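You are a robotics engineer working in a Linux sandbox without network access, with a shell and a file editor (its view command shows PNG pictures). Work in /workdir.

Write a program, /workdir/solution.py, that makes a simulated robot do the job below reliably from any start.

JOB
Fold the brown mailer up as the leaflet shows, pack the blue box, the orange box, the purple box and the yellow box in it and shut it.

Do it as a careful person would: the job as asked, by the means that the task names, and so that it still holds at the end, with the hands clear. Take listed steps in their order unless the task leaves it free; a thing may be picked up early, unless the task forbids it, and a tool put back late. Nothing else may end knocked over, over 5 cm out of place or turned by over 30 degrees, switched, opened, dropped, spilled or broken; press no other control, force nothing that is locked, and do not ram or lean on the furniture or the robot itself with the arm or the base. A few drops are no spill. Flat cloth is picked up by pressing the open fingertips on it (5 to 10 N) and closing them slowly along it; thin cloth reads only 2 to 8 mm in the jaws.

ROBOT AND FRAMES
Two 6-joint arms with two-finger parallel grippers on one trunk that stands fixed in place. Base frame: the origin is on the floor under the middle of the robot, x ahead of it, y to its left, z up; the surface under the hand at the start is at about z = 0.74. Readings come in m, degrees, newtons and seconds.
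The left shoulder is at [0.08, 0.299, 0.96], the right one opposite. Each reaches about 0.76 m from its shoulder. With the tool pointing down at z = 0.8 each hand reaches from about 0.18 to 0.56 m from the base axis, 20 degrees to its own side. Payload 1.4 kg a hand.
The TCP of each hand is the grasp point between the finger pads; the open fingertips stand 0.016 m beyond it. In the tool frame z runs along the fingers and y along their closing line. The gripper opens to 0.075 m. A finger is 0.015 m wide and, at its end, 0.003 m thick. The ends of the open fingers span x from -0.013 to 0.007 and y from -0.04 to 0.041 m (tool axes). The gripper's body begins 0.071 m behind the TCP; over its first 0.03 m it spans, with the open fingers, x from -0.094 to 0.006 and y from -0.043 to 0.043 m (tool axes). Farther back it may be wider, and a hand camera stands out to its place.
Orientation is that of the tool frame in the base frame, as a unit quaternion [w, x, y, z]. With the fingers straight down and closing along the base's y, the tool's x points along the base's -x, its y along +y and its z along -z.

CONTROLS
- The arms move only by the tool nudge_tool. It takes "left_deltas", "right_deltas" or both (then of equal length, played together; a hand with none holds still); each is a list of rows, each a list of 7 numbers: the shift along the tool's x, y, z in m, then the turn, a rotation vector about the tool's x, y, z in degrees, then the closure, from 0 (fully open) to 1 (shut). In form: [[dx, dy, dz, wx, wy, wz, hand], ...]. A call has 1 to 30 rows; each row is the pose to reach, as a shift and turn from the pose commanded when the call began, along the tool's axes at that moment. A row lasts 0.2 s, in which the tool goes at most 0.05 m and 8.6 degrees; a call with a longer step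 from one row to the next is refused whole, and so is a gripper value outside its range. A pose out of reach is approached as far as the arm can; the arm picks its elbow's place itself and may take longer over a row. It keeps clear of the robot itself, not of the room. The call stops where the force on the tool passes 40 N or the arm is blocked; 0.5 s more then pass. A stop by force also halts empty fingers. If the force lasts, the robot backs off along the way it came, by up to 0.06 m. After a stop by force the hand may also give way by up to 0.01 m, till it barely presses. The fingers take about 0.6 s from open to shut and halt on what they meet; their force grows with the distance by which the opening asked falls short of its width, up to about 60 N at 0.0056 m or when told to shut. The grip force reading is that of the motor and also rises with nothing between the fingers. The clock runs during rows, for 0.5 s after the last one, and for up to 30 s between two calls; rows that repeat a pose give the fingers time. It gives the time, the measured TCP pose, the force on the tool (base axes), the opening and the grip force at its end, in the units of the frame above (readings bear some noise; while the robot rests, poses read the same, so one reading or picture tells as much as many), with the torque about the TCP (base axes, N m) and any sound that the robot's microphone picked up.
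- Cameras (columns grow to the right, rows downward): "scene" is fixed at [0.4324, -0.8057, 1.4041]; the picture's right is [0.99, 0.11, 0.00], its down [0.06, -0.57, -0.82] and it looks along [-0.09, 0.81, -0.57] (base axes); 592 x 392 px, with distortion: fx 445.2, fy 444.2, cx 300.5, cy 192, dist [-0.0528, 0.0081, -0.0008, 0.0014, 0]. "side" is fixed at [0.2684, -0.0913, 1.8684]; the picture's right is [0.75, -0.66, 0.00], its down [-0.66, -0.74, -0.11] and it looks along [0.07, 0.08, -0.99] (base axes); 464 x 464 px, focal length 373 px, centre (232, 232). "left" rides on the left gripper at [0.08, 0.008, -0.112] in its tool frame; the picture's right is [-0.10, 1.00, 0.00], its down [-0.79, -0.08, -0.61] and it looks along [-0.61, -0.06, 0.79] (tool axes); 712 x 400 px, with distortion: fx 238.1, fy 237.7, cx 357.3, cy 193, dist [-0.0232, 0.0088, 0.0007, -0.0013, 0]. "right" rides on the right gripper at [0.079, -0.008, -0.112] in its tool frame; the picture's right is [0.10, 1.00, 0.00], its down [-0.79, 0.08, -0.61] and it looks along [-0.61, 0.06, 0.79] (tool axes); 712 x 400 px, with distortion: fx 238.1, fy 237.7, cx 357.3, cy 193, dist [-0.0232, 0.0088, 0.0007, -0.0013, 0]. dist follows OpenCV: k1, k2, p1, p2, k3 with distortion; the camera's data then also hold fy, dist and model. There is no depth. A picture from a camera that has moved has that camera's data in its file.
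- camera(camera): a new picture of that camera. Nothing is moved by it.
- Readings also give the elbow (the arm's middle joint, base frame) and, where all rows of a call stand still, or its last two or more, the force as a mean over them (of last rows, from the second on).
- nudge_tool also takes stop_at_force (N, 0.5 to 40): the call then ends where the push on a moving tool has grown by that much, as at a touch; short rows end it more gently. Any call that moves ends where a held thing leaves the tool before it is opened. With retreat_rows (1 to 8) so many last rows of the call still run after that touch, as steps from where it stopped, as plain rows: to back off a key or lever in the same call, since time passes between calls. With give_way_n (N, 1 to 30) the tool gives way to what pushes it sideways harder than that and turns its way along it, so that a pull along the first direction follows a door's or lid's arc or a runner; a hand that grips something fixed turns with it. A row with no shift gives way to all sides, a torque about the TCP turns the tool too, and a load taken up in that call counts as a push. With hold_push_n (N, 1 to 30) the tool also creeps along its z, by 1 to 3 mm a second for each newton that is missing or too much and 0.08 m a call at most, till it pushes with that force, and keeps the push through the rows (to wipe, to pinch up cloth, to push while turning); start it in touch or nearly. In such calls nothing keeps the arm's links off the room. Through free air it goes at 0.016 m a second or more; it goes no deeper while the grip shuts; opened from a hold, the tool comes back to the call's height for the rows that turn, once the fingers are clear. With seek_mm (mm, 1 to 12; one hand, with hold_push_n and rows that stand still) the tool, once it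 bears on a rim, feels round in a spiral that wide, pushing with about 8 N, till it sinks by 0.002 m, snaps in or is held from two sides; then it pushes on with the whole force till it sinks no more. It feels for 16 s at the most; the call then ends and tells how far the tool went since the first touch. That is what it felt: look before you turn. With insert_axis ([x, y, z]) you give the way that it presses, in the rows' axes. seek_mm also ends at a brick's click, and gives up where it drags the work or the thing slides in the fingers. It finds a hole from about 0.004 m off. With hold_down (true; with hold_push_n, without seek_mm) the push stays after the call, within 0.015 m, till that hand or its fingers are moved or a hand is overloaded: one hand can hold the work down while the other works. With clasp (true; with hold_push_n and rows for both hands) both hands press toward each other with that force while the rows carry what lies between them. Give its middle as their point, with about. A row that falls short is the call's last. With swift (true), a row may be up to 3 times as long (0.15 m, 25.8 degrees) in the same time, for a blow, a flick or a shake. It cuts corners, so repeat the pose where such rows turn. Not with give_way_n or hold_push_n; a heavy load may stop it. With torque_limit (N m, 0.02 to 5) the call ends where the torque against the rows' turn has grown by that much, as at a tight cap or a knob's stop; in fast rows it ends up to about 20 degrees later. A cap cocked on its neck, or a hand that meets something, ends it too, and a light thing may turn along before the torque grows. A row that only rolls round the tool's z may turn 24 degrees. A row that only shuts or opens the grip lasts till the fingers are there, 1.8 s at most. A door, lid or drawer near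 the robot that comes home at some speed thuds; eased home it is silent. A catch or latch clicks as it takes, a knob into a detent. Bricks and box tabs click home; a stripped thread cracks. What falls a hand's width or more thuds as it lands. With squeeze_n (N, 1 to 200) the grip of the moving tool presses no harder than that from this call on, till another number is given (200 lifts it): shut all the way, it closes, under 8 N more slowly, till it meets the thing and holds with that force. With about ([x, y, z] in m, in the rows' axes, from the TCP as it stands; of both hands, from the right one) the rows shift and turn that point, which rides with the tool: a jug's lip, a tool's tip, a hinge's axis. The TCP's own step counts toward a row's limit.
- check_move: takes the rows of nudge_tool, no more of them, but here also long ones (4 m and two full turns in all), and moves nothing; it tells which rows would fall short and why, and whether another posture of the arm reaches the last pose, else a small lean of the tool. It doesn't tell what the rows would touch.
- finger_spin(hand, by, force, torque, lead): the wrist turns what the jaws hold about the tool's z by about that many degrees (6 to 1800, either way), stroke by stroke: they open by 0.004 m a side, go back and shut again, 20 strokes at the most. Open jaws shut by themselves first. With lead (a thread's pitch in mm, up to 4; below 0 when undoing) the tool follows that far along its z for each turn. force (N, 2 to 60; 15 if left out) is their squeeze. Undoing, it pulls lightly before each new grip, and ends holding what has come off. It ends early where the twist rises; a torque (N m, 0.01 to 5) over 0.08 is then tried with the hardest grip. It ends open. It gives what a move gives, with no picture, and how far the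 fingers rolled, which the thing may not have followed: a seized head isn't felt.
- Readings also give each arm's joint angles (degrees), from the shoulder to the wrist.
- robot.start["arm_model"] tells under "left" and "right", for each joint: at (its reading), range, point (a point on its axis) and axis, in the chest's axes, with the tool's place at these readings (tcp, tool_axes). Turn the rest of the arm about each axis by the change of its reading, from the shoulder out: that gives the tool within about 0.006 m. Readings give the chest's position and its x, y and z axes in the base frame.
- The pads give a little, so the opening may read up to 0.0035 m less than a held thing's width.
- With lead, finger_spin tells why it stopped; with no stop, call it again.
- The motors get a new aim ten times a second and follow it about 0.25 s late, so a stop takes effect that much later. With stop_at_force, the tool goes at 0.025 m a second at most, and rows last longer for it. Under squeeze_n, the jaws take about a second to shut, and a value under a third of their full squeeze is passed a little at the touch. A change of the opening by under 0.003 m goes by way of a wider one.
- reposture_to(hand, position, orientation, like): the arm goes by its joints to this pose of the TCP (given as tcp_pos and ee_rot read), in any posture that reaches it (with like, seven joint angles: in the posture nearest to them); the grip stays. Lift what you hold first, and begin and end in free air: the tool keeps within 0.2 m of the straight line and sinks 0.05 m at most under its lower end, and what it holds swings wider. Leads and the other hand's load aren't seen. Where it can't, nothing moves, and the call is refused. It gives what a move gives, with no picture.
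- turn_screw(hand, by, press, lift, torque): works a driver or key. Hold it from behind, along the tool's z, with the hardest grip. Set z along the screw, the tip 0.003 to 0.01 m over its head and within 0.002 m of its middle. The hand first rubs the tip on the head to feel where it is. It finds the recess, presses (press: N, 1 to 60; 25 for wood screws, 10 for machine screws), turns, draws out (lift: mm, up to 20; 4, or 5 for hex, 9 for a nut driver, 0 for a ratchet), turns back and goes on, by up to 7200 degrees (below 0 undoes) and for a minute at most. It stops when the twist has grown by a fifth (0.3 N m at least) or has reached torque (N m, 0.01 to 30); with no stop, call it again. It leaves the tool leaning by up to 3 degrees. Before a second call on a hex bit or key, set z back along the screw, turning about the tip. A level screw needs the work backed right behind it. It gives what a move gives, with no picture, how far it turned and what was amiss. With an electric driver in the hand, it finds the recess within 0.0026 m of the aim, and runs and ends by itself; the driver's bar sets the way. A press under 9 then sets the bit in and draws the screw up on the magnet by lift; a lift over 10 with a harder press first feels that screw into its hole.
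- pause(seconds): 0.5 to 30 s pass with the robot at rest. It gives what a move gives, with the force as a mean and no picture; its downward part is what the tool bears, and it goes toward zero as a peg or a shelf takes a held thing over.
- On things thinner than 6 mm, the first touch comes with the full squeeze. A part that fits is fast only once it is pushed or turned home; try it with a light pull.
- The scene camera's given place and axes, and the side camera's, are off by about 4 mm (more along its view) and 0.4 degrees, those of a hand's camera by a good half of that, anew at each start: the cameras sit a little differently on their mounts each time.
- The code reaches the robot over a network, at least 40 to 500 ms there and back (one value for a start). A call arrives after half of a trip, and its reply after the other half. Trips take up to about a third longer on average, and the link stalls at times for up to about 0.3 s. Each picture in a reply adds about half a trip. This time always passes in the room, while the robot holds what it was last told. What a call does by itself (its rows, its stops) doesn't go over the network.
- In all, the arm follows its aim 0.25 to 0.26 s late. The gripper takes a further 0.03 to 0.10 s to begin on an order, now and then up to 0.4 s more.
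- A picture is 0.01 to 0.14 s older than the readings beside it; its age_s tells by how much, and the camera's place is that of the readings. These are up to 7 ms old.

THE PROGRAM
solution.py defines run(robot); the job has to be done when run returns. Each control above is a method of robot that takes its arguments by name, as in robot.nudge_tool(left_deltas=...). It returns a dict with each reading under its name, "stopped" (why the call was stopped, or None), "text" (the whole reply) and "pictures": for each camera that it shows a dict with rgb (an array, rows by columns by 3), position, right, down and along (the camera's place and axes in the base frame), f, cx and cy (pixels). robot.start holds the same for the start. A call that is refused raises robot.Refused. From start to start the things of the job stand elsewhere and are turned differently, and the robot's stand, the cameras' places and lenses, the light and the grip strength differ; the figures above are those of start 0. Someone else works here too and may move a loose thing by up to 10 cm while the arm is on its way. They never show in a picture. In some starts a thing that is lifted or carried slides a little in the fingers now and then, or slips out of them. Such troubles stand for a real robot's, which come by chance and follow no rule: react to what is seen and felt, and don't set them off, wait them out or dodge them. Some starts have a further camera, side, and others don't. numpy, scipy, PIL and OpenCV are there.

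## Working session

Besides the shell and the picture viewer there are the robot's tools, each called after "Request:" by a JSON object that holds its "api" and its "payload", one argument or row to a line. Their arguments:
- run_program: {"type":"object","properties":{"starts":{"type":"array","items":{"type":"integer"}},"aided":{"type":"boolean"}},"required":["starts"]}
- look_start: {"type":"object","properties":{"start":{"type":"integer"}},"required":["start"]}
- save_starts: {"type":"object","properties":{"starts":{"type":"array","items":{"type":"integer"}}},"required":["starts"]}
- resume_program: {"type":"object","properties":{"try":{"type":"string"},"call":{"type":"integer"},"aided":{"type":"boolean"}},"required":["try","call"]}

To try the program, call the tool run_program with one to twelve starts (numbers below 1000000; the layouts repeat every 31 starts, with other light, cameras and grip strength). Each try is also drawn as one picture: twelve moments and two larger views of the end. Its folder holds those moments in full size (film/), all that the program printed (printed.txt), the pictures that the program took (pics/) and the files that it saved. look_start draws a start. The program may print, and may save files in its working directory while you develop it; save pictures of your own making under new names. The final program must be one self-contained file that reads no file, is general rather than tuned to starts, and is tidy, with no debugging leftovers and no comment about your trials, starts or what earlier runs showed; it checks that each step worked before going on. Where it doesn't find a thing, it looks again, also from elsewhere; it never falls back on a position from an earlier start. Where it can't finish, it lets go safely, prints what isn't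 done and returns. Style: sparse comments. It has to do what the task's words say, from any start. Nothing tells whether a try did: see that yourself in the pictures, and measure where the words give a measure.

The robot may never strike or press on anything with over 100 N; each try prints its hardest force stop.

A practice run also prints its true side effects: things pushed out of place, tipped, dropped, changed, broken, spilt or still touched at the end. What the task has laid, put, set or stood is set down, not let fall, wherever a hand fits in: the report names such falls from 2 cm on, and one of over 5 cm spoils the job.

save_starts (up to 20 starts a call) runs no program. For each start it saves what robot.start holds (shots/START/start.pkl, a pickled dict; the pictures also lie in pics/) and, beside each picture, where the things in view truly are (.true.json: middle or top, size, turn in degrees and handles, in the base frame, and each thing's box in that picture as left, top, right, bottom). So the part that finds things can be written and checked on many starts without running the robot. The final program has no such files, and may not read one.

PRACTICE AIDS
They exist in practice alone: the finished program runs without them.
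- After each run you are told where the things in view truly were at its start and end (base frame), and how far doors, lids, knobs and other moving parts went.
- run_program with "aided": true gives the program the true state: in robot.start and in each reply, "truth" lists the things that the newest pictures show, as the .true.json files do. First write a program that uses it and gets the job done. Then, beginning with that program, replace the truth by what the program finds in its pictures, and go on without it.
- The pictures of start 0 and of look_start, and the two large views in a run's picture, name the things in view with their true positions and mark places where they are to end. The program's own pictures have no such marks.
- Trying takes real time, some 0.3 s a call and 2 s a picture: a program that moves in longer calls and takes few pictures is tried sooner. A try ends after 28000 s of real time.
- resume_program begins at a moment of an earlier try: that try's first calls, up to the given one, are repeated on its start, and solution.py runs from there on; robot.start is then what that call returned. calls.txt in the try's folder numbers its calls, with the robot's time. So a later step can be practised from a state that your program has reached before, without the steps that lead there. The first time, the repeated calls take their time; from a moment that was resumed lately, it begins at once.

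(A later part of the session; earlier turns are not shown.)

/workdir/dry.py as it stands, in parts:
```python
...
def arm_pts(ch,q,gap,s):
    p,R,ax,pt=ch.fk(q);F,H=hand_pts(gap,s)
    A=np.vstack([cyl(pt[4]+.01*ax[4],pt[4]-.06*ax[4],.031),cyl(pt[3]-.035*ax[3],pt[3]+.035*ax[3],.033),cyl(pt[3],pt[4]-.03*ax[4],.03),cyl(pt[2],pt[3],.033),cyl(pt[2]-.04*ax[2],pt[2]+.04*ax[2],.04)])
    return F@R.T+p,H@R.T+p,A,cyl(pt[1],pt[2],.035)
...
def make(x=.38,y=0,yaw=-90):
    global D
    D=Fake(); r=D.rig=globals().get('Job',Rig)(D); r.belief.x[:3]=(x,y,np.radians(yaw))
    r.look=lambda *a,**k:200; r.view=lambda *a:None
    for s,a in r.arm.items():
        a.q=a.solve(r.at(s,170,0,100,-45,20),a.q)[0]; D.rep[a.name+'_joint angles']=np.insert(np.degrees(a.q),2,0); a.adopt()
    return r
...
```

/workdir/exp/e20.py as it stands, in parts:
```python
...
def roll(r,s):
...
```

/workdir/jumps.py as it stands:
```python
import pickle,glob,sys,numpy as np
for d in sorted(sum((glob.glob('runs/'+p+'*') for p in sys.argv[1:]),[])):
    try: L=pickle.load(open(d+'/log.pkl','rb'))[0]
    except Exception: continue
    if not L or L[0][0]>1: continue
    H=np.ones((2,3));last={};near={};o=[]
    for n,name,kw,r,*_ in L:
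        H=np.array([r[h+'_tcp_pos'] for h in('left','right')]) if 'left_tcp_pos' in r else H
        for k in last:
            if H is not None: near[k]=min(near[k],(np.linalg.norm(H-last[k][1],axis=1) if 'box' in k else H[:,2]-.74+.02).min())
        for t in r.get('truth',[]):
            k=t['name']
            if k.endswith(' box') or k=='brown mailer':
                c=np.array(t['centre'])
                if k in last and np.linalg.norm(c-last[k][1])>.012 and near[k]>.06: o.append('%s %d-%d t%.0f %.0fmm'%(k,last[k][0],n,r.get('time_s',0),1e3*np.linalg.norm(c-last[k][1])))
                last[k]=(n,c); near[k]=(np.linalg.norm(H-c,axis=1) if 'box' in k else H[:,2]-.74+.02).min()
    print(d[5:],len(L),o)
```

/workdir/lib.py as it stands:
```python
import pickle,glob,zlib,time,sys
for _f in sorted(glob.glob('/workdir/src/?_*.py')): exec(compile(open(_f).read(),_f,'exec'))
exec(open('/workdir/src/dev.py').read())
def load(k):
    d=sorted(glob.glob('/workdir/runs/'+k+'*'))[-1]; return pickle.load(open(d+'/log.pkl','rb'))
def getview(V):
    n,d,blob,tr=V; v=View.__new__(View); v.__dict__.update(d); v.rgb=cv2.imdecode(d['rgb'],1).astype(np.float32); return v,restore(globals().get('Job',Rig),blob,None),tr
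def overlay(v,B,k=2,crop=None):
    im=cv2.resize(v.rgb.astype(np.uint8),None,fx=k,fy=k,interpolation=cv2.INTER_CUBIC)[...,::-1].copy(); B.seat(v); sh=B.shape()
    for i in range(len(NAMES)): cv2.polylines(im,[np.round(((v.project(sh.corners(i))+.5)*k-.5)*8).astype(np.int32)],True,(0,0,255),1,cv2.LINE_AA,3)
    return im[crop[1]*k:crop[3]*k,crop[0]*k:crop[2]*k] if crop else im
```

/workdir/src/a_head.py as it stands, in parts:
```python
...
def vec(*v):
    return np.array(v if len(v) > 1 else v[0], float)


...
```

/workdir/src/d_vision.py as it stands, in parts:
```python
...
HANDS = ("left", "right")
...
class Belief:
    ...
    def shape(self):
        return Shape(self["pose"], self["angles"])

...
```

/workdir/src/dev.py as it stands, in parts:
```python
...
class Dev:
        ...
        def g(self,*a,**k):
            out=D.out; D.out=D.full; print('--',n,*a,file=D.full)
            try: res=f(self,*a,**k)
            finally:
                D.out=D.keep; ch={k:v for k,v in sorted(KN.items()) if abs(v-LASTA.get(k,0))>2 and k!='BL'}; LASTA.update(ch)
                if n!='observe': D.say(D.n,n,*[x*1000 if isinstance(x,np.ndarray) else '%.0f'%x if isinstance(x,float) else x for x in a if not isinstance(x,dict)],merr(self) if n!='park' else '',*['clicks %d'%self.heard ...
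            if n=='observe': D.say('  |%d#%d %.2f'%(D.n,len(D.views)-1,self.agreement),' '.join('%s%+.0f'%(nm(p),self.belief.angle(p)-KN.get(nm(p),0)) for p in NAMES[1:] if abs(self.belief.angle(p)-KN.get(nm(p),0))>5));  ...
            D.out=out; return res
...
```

```bash
cd /workdir && ls runs/098_start11/film; python3 - <<'E'
from lib import *
L=load('098_start11')[0]
for x in L[-4:]: print(x[0],x[3]['left_joint angles'],x[3]['right_joint angles'],x[3]['left_tcp_pos'],x[3]['right_tcp_pos'],vec(x[2]['left_deltas'][0])*[1e3,1e3,1e3,1,1,1,1])
print(L[-1][3]['text'][-700:])
for k in (12,13,15,17):
    L=load('098_start%d'%k)[0]
    x=[x for x in L if x[1]=='nudge_tool' and 'left_deltas' in x[2] and x[2].get('squeeze_n')==200 and abs(x[3]['left_tcp_pos'][1])<.05][-1];print(k,x[0],x[3]['left_joint angles'],x[3]['right_joint angles'],x[3]['left_tcp_pos'],x[3]['right_tcp_pos'])
E
```

```text
00_0s.png
01_50s.png
02_99s.png
03_138s.png
04_195s.png
05_281s.png
06_436s.png
07_583s.png
08_725s.png
09_851s.png
10_1054s.png
11_1181s.png
551 [45.6, 50.3, 0.0, 76.6, 52.0, 94.0, -45.3] [20.5, 14.6, 0.0, 114.3, 35.7, 90.8, 4.4] [0.3908, 0.024, 0.7916] [0.3749, -0.1811, 0.8653] [-0.2 -0.3  4.6  0.   0.   0.   1. ]
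552 [45.5, 50.7, 0.0, 77.0, 51.1, 94.0, -45.3] [20.4, 14.6, 0.0, 114.3, 35.7, 90.8, 4.4] [0.3911, 0.0241, 0.7867] [0.3748, -0.1812, 0.8653] [-0.1 -0.1  2.   0.   0.   0.   1. ]
553 [45.5, 50.7, 0.0, 77.0, 51.2, 94.0, -45.3] [20.4, 14.6, 0.0, 114.3, 35.7, 90.8, 4.4] [0.391, 0.0242, 0.7866] [0.3748, -0.1812, 0.8652] [ 0.   0.  -0.   0.   0.   0.   0.5]
554 [45.6, 50.7, 0.0, 76.8, 51.8, 94.0, -45.3] [20.4, 14.6, 0.0, 114.3, 35.7, 90.8, 4.4] [0.3899, 0.025, 0.7879] [0.3748, -0.1812, 0.8652] [ -3.2   5.3 -20.5  -0.9  -0.9  -0.1   0.5]
gles: [45.6, 50.7, 0.0, 76.8, 51.8, 94.0, -45.3]
left_elbow: [0.217, 0.1399, 1.127]
left hand out of reach, approached as far as the arm can: row 1 (row 1: the arm would meet the other arm; short by 0.014 m and 1.0 degrees)
right_tcp_pos: [0.3748, -0.1812, 0.8652]
right_ee_rot: [0.133, -0.138, 0.981, 0.023]
right_contact_force: [-0.3, 0.6, 0.1]
right_wrist_torque: [-0.02, 0.01, -0.01]
right_finger_gap: 0.0502
right_finger_force: 0.1
right_joint angles: [20.4, 14.6, 0.0, 114.3, 35.7, 90.8, 4.4]
right_elbow: [0.141, -0.2699, 1.2161]
left joints allow a turn about the tool's z of: [70.0, -170.0]
chest position: [0.0, -0.0001, 0.96]
chest axes: [[1.0, 0.0, 0.0], [0.0, 1.0, 0.0], [0.0, 0.0, 1.0]]
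12 498 [44.8, 50.5, 0.0, 78.3, 51.0, 91.5, -44.5] [21.3, 15.7, 0.0, 113.1, 37.0, 93.2, -0.9] [0.3841, 0.0275, 0.7817] [0.3768, -0.1873, 0.8637]
13 473 [43.8, 50.1, 0.0, 78.2, 50.2, 88.7, -42.5] [18.8, 15.6, 0.0, 113.5, 36.5, 89.8, -1.0] [0.3857, 0.024, 0.7834] [0.3779, -0.1914, 0.8626]
15 498 [44.4, 51.8, 0.0, 76.8, 51.7, 90.5, -48.7] [21.1, 14.4, 0.0, 114.9, 35.6, 92.3, 6.6] [0.388, 0.0267, 0.7772] [0.372, -0.1816, 0.8635]
17 473 [44.4, 50.8, 0.0, 78.2, 51.0, 90.4, -47.7] [19.6, 15.0, 0.0, 114.1, 35.7, 90.1, 1.2] [0.3858, 0.0275, 0.779] [0.3771, -0.1863, 0.8636]
```

View /workdir/runs/098_start11/film.png

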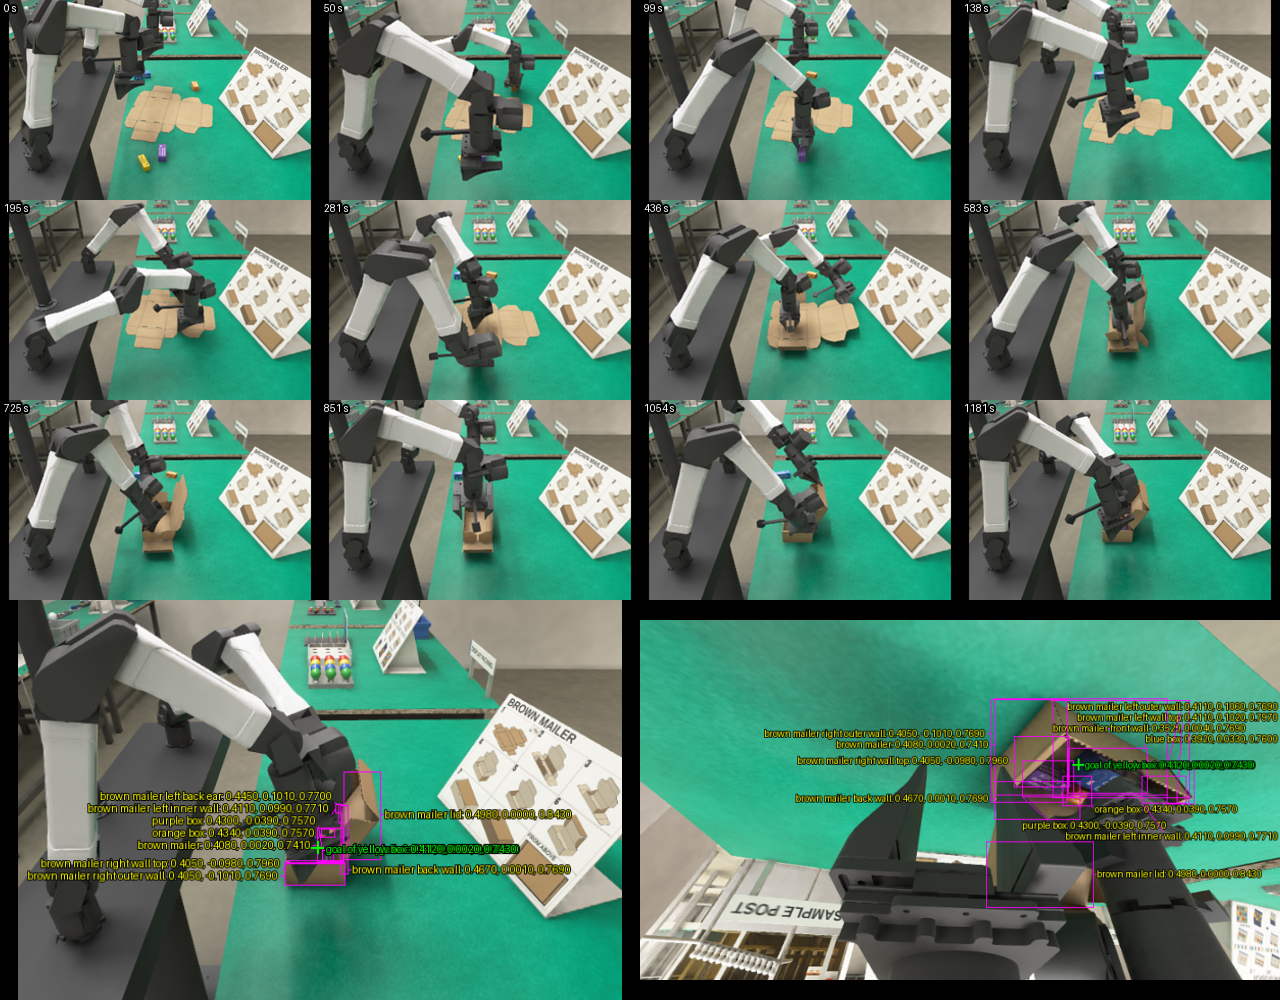

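```bash
cd /workdir && grep -h 'lower_in False' runs/098_start18/dev.txt; n=$(grep -h 'lower_in False' runs/098_start18/dev.txt | cut -d' ' -f1); ./fl 098_start18 $((n-6)) $n; grep -h drag runs/098_start11/dev.txt; grep -h 'M(' runs/098_start11/full.txt | head -0; ./fl 098_start19 333 338 140; python3 jumps.py 098 | sed "s/'brown mailer[^']*'[, ]*//g"; grep -h -B1 -A1 search runs/098_start22/dev.txt; cat > t20.py <<'E'
from dry import *
r=make()
for ql,qr,g in(([45.6, 50.7, 76.8, 51.8, 94.0, -45.3],[20.4, 14.6, 114.3, 35.7, 90.8, 4.4],(41,50)),):
    A=arm_pts(r.arm[-1].chain,np.radians(ql),g[0],-1);B=arm_pts(r.arm[1].chain,np.radians(qr),g[1],1)
    print(vec([[cdist(a,b).min()*1000 for b in B] for a in A]))
L=load('098_start11')[0]
for x in L[:140]:
    for t in x[3].get('truth',[]):
        if t['name']=='brown mailer' and x[1]=='camera' and x[2]['camera']=='scene': print(x[0],t['centre'],t['yaw'],x[5][:3]*[1000,1000,57.3])
E
python3 t20.py
```

```text
497 lower_in False [-215.  -18.   81.] yaw 1
492 L(-28 -17 94.0)e(1 -2 1)F(-4 -4 -1)g33 
493 L(-27 -23 82.3)e(2 -3 -3)F(1 1 0)g33 
494 L(-29 -19 64.3)e(3 -2 0)F(1 -1 2)g33 
495 L(-30 -19 43.1)e(2 -1 1)F(1 1 0)g33 
496 L(-29 -19 32.9)e(3 -2 5)F(0 -1 3)g33 
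497 L(-214 -17 90.5)e(1 -2 -3)F(1 1 0)g33 
83 drag M(6 2 -1) 
99 drag M(11 8 2) 
115 drag M(6 5 2) 
131 drag M(22 7 4) 
147 drag M(47 6 1) 
163 drag M(2 5 5) 
333 L(-106 7 28.5)e(-2 1 0)F(-2 0 3)g43 lbe90 li31 lo90 lt88
334 L(-104 7 27.0)e(0 1 2)F(-2 1 0)g27 li52 lt99
335 L(-110 8 29.3)e(-4 2 5)F(1 0 0)g23 li96 lo89 lt71 stopped in row 6 (left hand): the held thing left the tool; the commanded pose is now 
336 L(-107 10 29.7)e(-1 4 6)F(0 1 0)g14 R(48 -3 12.5)e(-2 0 7)F(0 0 4)g30 li105 stopped in row 10 (left hand): the held thing left the tool;
337 L(-102 7 26.2)e(4 1 2)F(-3 0 8)g9 R(49 -8 7.6)e(-1 -5 2)F(0 0 19)g30 li112 lo90 lt68
338 L(-103 7 26.1)e(-2 1 2)F(0 0 3)g10 
098_start10 621 []
098_start11 554 []
098_start12 560 []
098_start13 538 []
098_start15 560 []
098_start17 538 []
098_start18 592 []
098_start19 568 []
098_start21 573 ['purple box 30-31 t51 86mm', ]
098_start22 568 ['blue box 30-31 t41 56mm', ]
098_start24 548 []
098_start25 554 ['purple box 30-31 t37 51mm', ]
== mark survey 28 real 68
37 search blue
== mark make_room 88 real 190
[[113.9 139.4 210.2 353.9]
 [ 70.8  77.1 105.6 321.7]
 [ 45.9  48.   74.6 300.3]
 [337.2 307.1 298.5 362.6]]
6 [0.394, 0.121, 0.741] -103.0 [0. 0. 0.]
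71 [0.394, 0.121, 0.741] -103.0 [ 390.9  118.5 -102.7]
87 [0.392, 0.112, 0.742] -104.0 [ 391.   118.7 -102.6]
103 [0.394, 0.098, 0.742] -102.0 [ 388.6  110.3 -104.4]
119 [0.395, 0.09, 0.742] -100.0 [ 391.    96.6 -102.1]
135 [0.395, 0.065, 0.742] -96.0 [ 391.7   87.9 -100.4]
```

```bash
cd /workdir && ./fl 098_start11 73 83; ./fl 098_start11 153 162; echo; n=$(grep -h 'drag' runs/098_start15/dev.txt | cut -d' ' -f1); ./fl 098_start15 $((n-9)) $((n-1))
```

```text
73 L(-136 128 16.0)e(0 1 2)F(1 -1 1)g0 R(136 127 15.6)e(0 0 2)F(0 0 3)g0 
74 L(-136 126 2.4)e(1 -1 1)F(0 0 6)g0 R(135 124 1.8)e(-1 -2 0)F(0 0 7)g0 
75 L(-113 119 3.5)e(2 1 2)F(-5 3 5)g0 R(97 105 4.8)e(-17 -12 3)F(4 -1 6)g0 M(-8 2 2 y0) 
76 L(-87 116 3.9)e(9 -2 2)F(-4 1 5)g0 R(116 117 1.0)e(-15 -10 -1)F(-5 0 4)g0 M(0 3 2 y-1) 
77 L(-48 116 6.1)e(31 -2 4)F(-1 -2 6)g0 R(135 130 1.3)e(-15 -8 0)F(-4 0 2)g0 M(8 5 2 y-1) 
78 L(-44 115 4.9)e(16 -3 3)F(-2 -1 6)g0 R(152 143 1.2)e(-15 -5 0)F(-4 -1 4)g0 
79 L(-30 125 5.6)e(11 7 4)F(-1 -5 2)g0 R(171 153 1.3)e(-13 -4 0)F(-5 0 3)g0 
80 L(-16 129 6.1)e(10 12 5)F(-1 -2 1)g0 R(183 159 1.3)e(-14 -6 0)F(-5 -1 4)g0 
81 L(-15 129 5.9)e(7 12 4)F(0 -1 2)g0 R(193 163 1.7)e(-8 -4 0)F(-5 1 4)g0 
82 L(-14 129 6.0)e(8 12 4)F(-3 0 3)g0 R(194 162 1.0)e(-7 -5 -1)F(-5 1 4)g0 
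83 L(-23 127 52.9)e(1 0 -3)F(1 3 -2)g0 R(205 163 47.6)e(1 -1 -3)F(1 -3 0)g0 
153 L(-137 126 14.4)e(0 -1 1)F(0 -2 1)g0 R(137 126 14.8)e(-1 1 3)F(1 1 2)g0 M(-1 6 2 y0) 
154 L(-136 126 2.3)e(0 -1 1)F(0 1 4)g0 R(138 125 -3.2)e(0 0 -3)F(-3 8 7)g0 
155 L(-123 120 2.4)e(-9 2 1)F(-7 4 6)g0 R(101 113 -3.4)e(-15 -3 -3)F(6 -5 3)g0 M(-8 2 2 y1) 
156 L(-119 117 2.6)e(-5 1 1)F(-5 4 4)g0 R(103 118 -3.5)e(-14 -1 -3)F(4 -11 3)g0 M(-6 4 2 y2) 
157 L(-113 114 2.9)e(0 -1 1)F(-5 3 7)g0 R(106 123 -3.5)e(-12 1 -3)F(2 -8 3)g0 M(-5 6 2 y3) 
158 L(-103 109 2.9)e(9 -5 1)F(-3 5 4)g0 R(109 126 -4.0)e(-9 2 -4)F(0 -6 3)g0 M(2 7 2 y5) 
159 L(-103 108 2.7)e(9 -4 1)F(-3 4 5)g0 R(112 128 -4.1)e(-7 1 -4)F(2 -10 3)g0 
160 L(-103 108 2.6)e(8 -3 1)F(-3 1 4)g0 R(113 129 -3.8)e(-6 0 -4)F(1 -7 4)g0 
161 L(-103 108 2.9)e(8 -3 1)F(-3 2 5)g0 R(115 129 -3.8)e(-4 0 -4)F(2 -7 4)g0 
162 L(-103 108 2.7)e(8 -3 1)F(-3 -1 4)g0 R(115 130 -3.2)e(-4 0 -3)F(-7 7 4)g0 

87 L(-136 124 -0.7)e(2 -1 -1)F(1 -3 7)g0 R(138 125 -1.3)e(0 0 -1)F(-3 4 7)g0 
88 L(-117 121 -0.6)e(-1 5 -1)F(-6 6 5)g0 R(109 116 -1.5)e(-7 0 -1)F(10 -2 4)g0 M(-2 6 2 y0) 
89 L(-89 128 -0.6)e(-1 4 -1)F(-5 -4 3)g0 R(132 129 -1.8)e(-12 -3 -2)F(-3 0 5)g0 M(23 16 2 y0) 
90 L(-51 137 -0.7)e(9 7 -1)F(-4 -2 3)g0 R(170 148 -2.1)e(-1 0 -2)F(3 -6 3)g0 M(65 31 2 y3) 
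91 L(-32 141 -0.6)e(0 3 -1)F(-6 -4 4)g0 R(188 158 -2.4)e(-10 -6 -2)F(-6 2 5)g0 M(86 37 2 y4) 
92 L(-2 146 -0.7)e(2 2 -1)F(-7 -5 5)g0 R(218 175 -2.4)e(-7 -4 -2)F(-7 2 3)g0 M(121 49 1 y7) 
93 L(26 154 0.2)e(8 4 0)F(-5 -6 2)g0 R(244 189 -2.8)e(-1 -3 -3)F(-4 0 4)g0 M(153 60 2 y9) 
94 L(37 155 -0.3)e(12 4 0)F(-4 -6 6)g0 R(254 194 -3.0)e(2 -1 -3)F(-5 4 3)g0 M(165 65 2 y10) 
95 L(36 156 -0.3)e(12 5 0)F(-2 2 4)g0 R(255 194 -2.9)e(3 -1 -3)F(1 -5 3)g0 
```

```bash
cd /workdir && cat > slides.py <<'E'
from lib import *
for d in sorted(sum((glob.glob('runs/'+p+'*') for p in sys.argv[1:]),[])):
    L=pickle.load(open(d+'/log.pkl','rb'))[0]; last={};o=[];c=0
    for n,name,kw,r,*_ in L:
        for h in HANDS:
            if h+'_tcp_pos' not in r: continue
            if r[h+'_finger_force']<12: last.pop(h,0); continue
            R=Rotation.from_quat(np.roll(r[h+'_ee_rot'],-1)).as_matrix()
            for t in r.get('truth',[]):
                p=(vec(t['centre'])-r[h+'_tcp_pos'])@R*1000 if t['name'].endswith(' box') else 99*X
                if np.linalg.norm(p)<45:
                    c+=h not in last
                    if h in last and (np.linalg.norm(p-last[h])>3.5 or t['tilt']>6): o.append('%d %s %s t%d'%(n,t['name'][0],p-last[h],t['tilt']))
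                    last[h]=p
    print(d[5:],c,*o)
E
python3 slides.py 096 098 | cut -c1-200
```

```text
096_start0 8 62 y [-5.6 -2.6 -1.3] t1 75 p [-6.9  1.4  0.4] t1 489 p [7.2 5.1 1.7] t1 493 p [ 4.4 -0.6  1.5] t1 529 y [8.5 2.8 2.5] t1 533 y [ 4.1 -0.3  1.3] t0 538 p [ -6.2 -45.7  -1.1] t0 538 y [ 7.
096_start1 8 36 o [-2.   4.4  4.1] t1 434 o [-0.8 -3.9 -2.3] t1 438 o [-3.6 -1.1  2.5] t1 454 p [4.6 2.6 0.2] t1 478 b [-4.2 -0.8  3.9] t1 480 b [-1.7 -0.9  2.9] t2 494 y [ 5.1  1.1 -0.1] t0
096_start2 8 62 p [2.6 5.  1.7] t1 447 o [ 0.6 -3.8 -0.2] t1 472 p [-0.9  3.5 -0.2] t6 507 y [-0.3 -5.5 -0.8] t0
096_start3 8 62 o [1.4 5.1 1.1] t0 75 b [2.1 3.5 2.2] t1 462 o [-1.8 -5.1 -2.2] t0 466 o [-3.8 -1.4  2.9] t0 488 p [ 2.6 -2.3  0.9] t6 502 b [-2.4 -4.7 -1.6] t1 506 b [-4.1 -0.5  2.7] t1 510 o [ 5.6 3
096_start5 8 36 b [-1.1 -4.5  0.8] t0 49 y [-4.2 -0.8  0.4] t1 75 o [-3.4 -2.1  0.3] t0 430 o [ 4.2 -1.6  0.6] t0 450 p [4.  1.3 0.1] t1 470 b [ 4.  -0.3  1.5] t0 490 y [ 5.1  0.4 -0.3] t0 499 p [ -7.
096_start6 8 49 b [ 2.9 -6.   1.3] t1 62 y [-1.5  3.2 -0.6] t1 75 o [-0.6 -3.9  1. ] t1 433 o [-0.   4.1 -0.8] t0 442 o [-0.5  0.  -0.2] t7 453 p [ 6.7 -0.5  1.2] t0 457 p [ 3.6 -3.6  2.4] t1 458 p [-
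096_start8 7 36 o [-2.4 -3.6 -0.1] t0 49 b [-3.2  4.1 -2.8] t1 62 p [-0.6  6.3  1.7] t1 457 o [ 7.5 -1.4  0.9] t0 461 o [2.8 2.3 2.8] t1 477 p [ 5.6 -7.  -0.5] t0 481 p [ 3.5 -3.5 -0.4] t0 482 p [-1.8
096_start9 8 36 b [ 3.9 -4.2  2. ] t1 49 o [ 2.4 -2.6 -1. ] t1 432 o [-2.5  5.7 -2.1] t0 472 b [-2.9  5.4 -1.3] t0 501 p [ -6.5 -43.5  -1.9] t0 501 y [ 8.7 42.1  1.7] t1
098_start10 8 49 y [-2.7 -0.3  2.5] t1 62 b [-1.6 -5.1 -0.3] t1 503 o [4.8 5.  0.3] t0 526 p [ 2.6  2.2 -2.4] t1 530 p [-2.9 -1.   1.7] t0 531 p [-1.3  3.3 -0.7] t5 549 b [3.6 1.1 1.3] t1 572 y [ 3.5 
098_start11 6 36 o [-3.4  0.6 -3.2] t0 49 y [-3.   3.6  0.2] t1 62 p [-1.9  3.7  0.1] t1 501 o [4.4 1.5 0.3] t1 524 p [ 0.8 -3.3  1.5] t1 543 b [1.3 4.1 3.3] t0 547 b [4.4 2.5 0.5] t0
098_start12 8 62 y [-2.4 -2.7 -0.8] t1 465 p [2.5 3.8 2.1] t1 469 p [1.9 1.1 2.9] t1 511 y [2.4 6.2 2.3] t1
098_start13 7 49 o [-0.6 -5.7 -0. ] t0 417 o [0.7 4.6 0.4] t1 422 o [-1.4 -3.3  0.4] t5 426 o [-0.4 -0.3 -0.2] t7 467 b [1.1 2.6 2.2] t0
098_start15 8 450 o [ 0.2 -0.5  0.4] t7 451 o [ 0.2  0.8 -0.2] t7 515 y [ 1.5 -2.2  2.3] t0
098_start17 7 463 b [4.5 0.4 0.8] t1
098_start18 9 36 y [-3.8  4.3  1.1] t1 49 p [-0.3  6.6 -1.1] t1 62 b [-1.  -3.7  1. ] t1 75 o [-3.4 -2.   1.9] t1 442 o [4.2 1.2 4.4] t1 446 o [1.1 3.1 3.1] t1 451 o [ 1.  -0.  -0.2] t7 465 p [ 7.6 -3
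098_start19 8 36 p [-3.2  5.3 -0.6] t0 49 y [-3.6 -4.  -5.2] t2 75 o [-1.5 -2.   5. ] t1 447 o [ 3.9 -3.5 -1.9] t0 455 o [ 0.2 -0.2 -0.3] t7 456 o [ 0.5  0.3 -0.5] t7 470 p [ 6.1 -1.2  2.9] t0 474 p [
098_start21 8 39 p [-5.7 -2.9  0.3] t0 52 y [-3.5 -0.8  0.8] t1 65 b [-0.5 -4.3  0.7] t0 78 o [-1.3 -3.1  0.9] t1 457 o [-1.5 -2.9  2.8] t5 461 o [ 0.  -0.1  0.1] t7 475 p [-0.   6.8 -0.9] t0 498 b [3
098_start22 8 57 p [2.1 8.5 0.1] t2 70 o [2.1 3.3 3.3] t0 83 y [3.1 3.9 0.6] t1 450 o [-2.1 -2.6 -2.8] t1 454 o [-5.4 -2.7  2.6] t0 473 p [-0.8 -5.6  0.5] t0 477 p [ 1.3 -2.1  3.3] t1 496 b [-2.  -5.6
098_start24 8 75 b [ 0.1 -4.9  0.9] t0 430 o [-0.9  4.6 -0.2] t0
098_start25 8 52 b [0.9 4.8 4.5] t1 78 y [-3.1  2.9  1.1] t1 433 o [ 0.1 -4.8 -1.9] t1 437 o [-4.3  0.2  2.1] t1 441 o [-0.5 -0.  -0.2] t7 442 o [ 0.1 -0.5 -0.1] t7 479 b [-0.3 -4.7 -2. ] t0 483 b [-3
```

```bash
cd /workdir && ls v pics | head -30; python3 - <<'E'
import cv2
im=cv2.imread('/workdir/runs/098_start12/film/11_1269s.png'); print(im.shape)
h,w=im.shape[:2]; c=im[int(h*.2):int(h*.85),int(w*.42):]; cv2.imwrite('/workdir/v/a.png',cv2.resize(c,None,fx=1100/c.shape[1],fy=1100/c.shape[1],interpolation=cv2.INTER_CUBIC))
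E
```

```text
pics:

v:
D.pkl
a.png
b.png
pack.pkl
(400, 640, 3)
```

View /workdir/v/a.png

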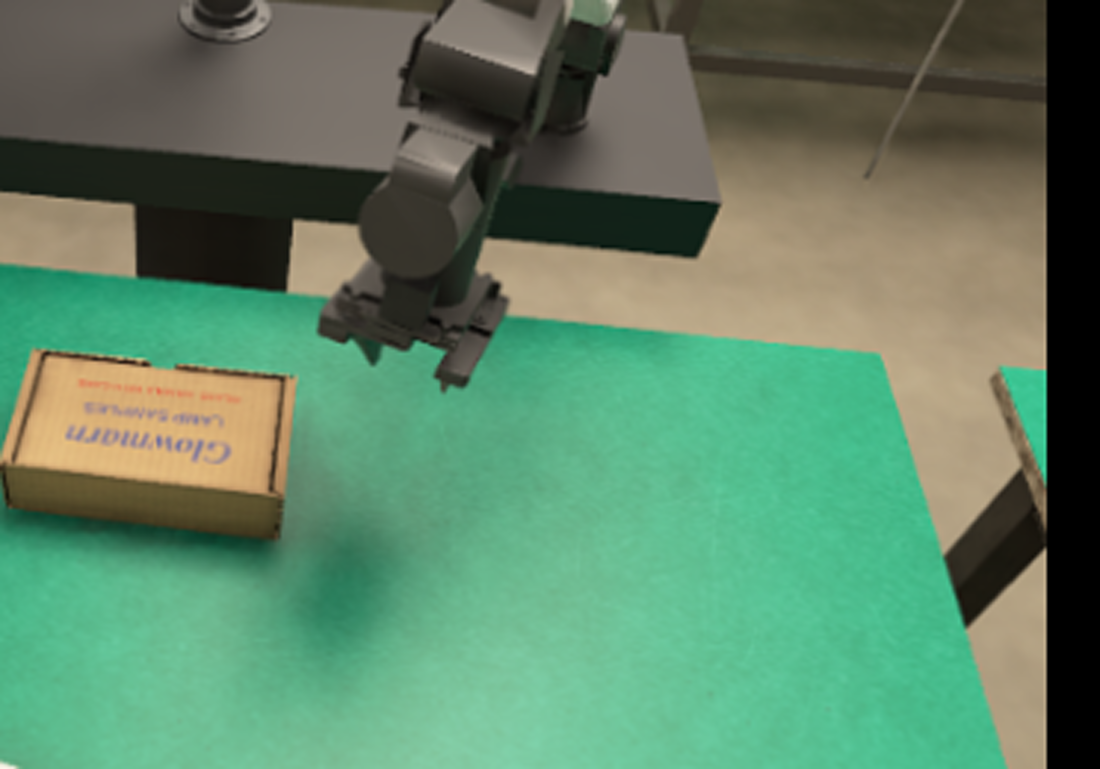

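```bash
cd /workdir && python3 - <<'E'
from lib import *
V=load('098_start12')[2]; best=[]
for i,x in enumerate(V):
    rgb=cv2.imdecode(x[1]['rgb'],1); m=(rgb.min(-1)>170)
    m=cv2.morphologyEx(np.uint8(m),cv2.MORPH_OPEN,np.ones((5,5))); best.append((m.sum()-60*(m[:,0].sum()+m[:,-1].sum()+m[0].sum()+m[-1].sum()),i))
i=max(best)[1]; rgb=cv2.imdecode(V[i][1]['rgb'],1)[...,::-1]; print(i)
a=cv2.imread('runs/098_start11/film/00_0s.png')[60:330,430:]
cv2.imwrite('v/a.png',np.hstack([cv2.resize(rgb,(1068,600),interpolation=cv2.INTER_CUBIC),cv2.resize(a,(467,600),interpolation=cv2.INTER_CUBIC)]))
E
```

```text
15<stdin>:5: RuntimeWarning: overflow encountered in scalar subtract
```

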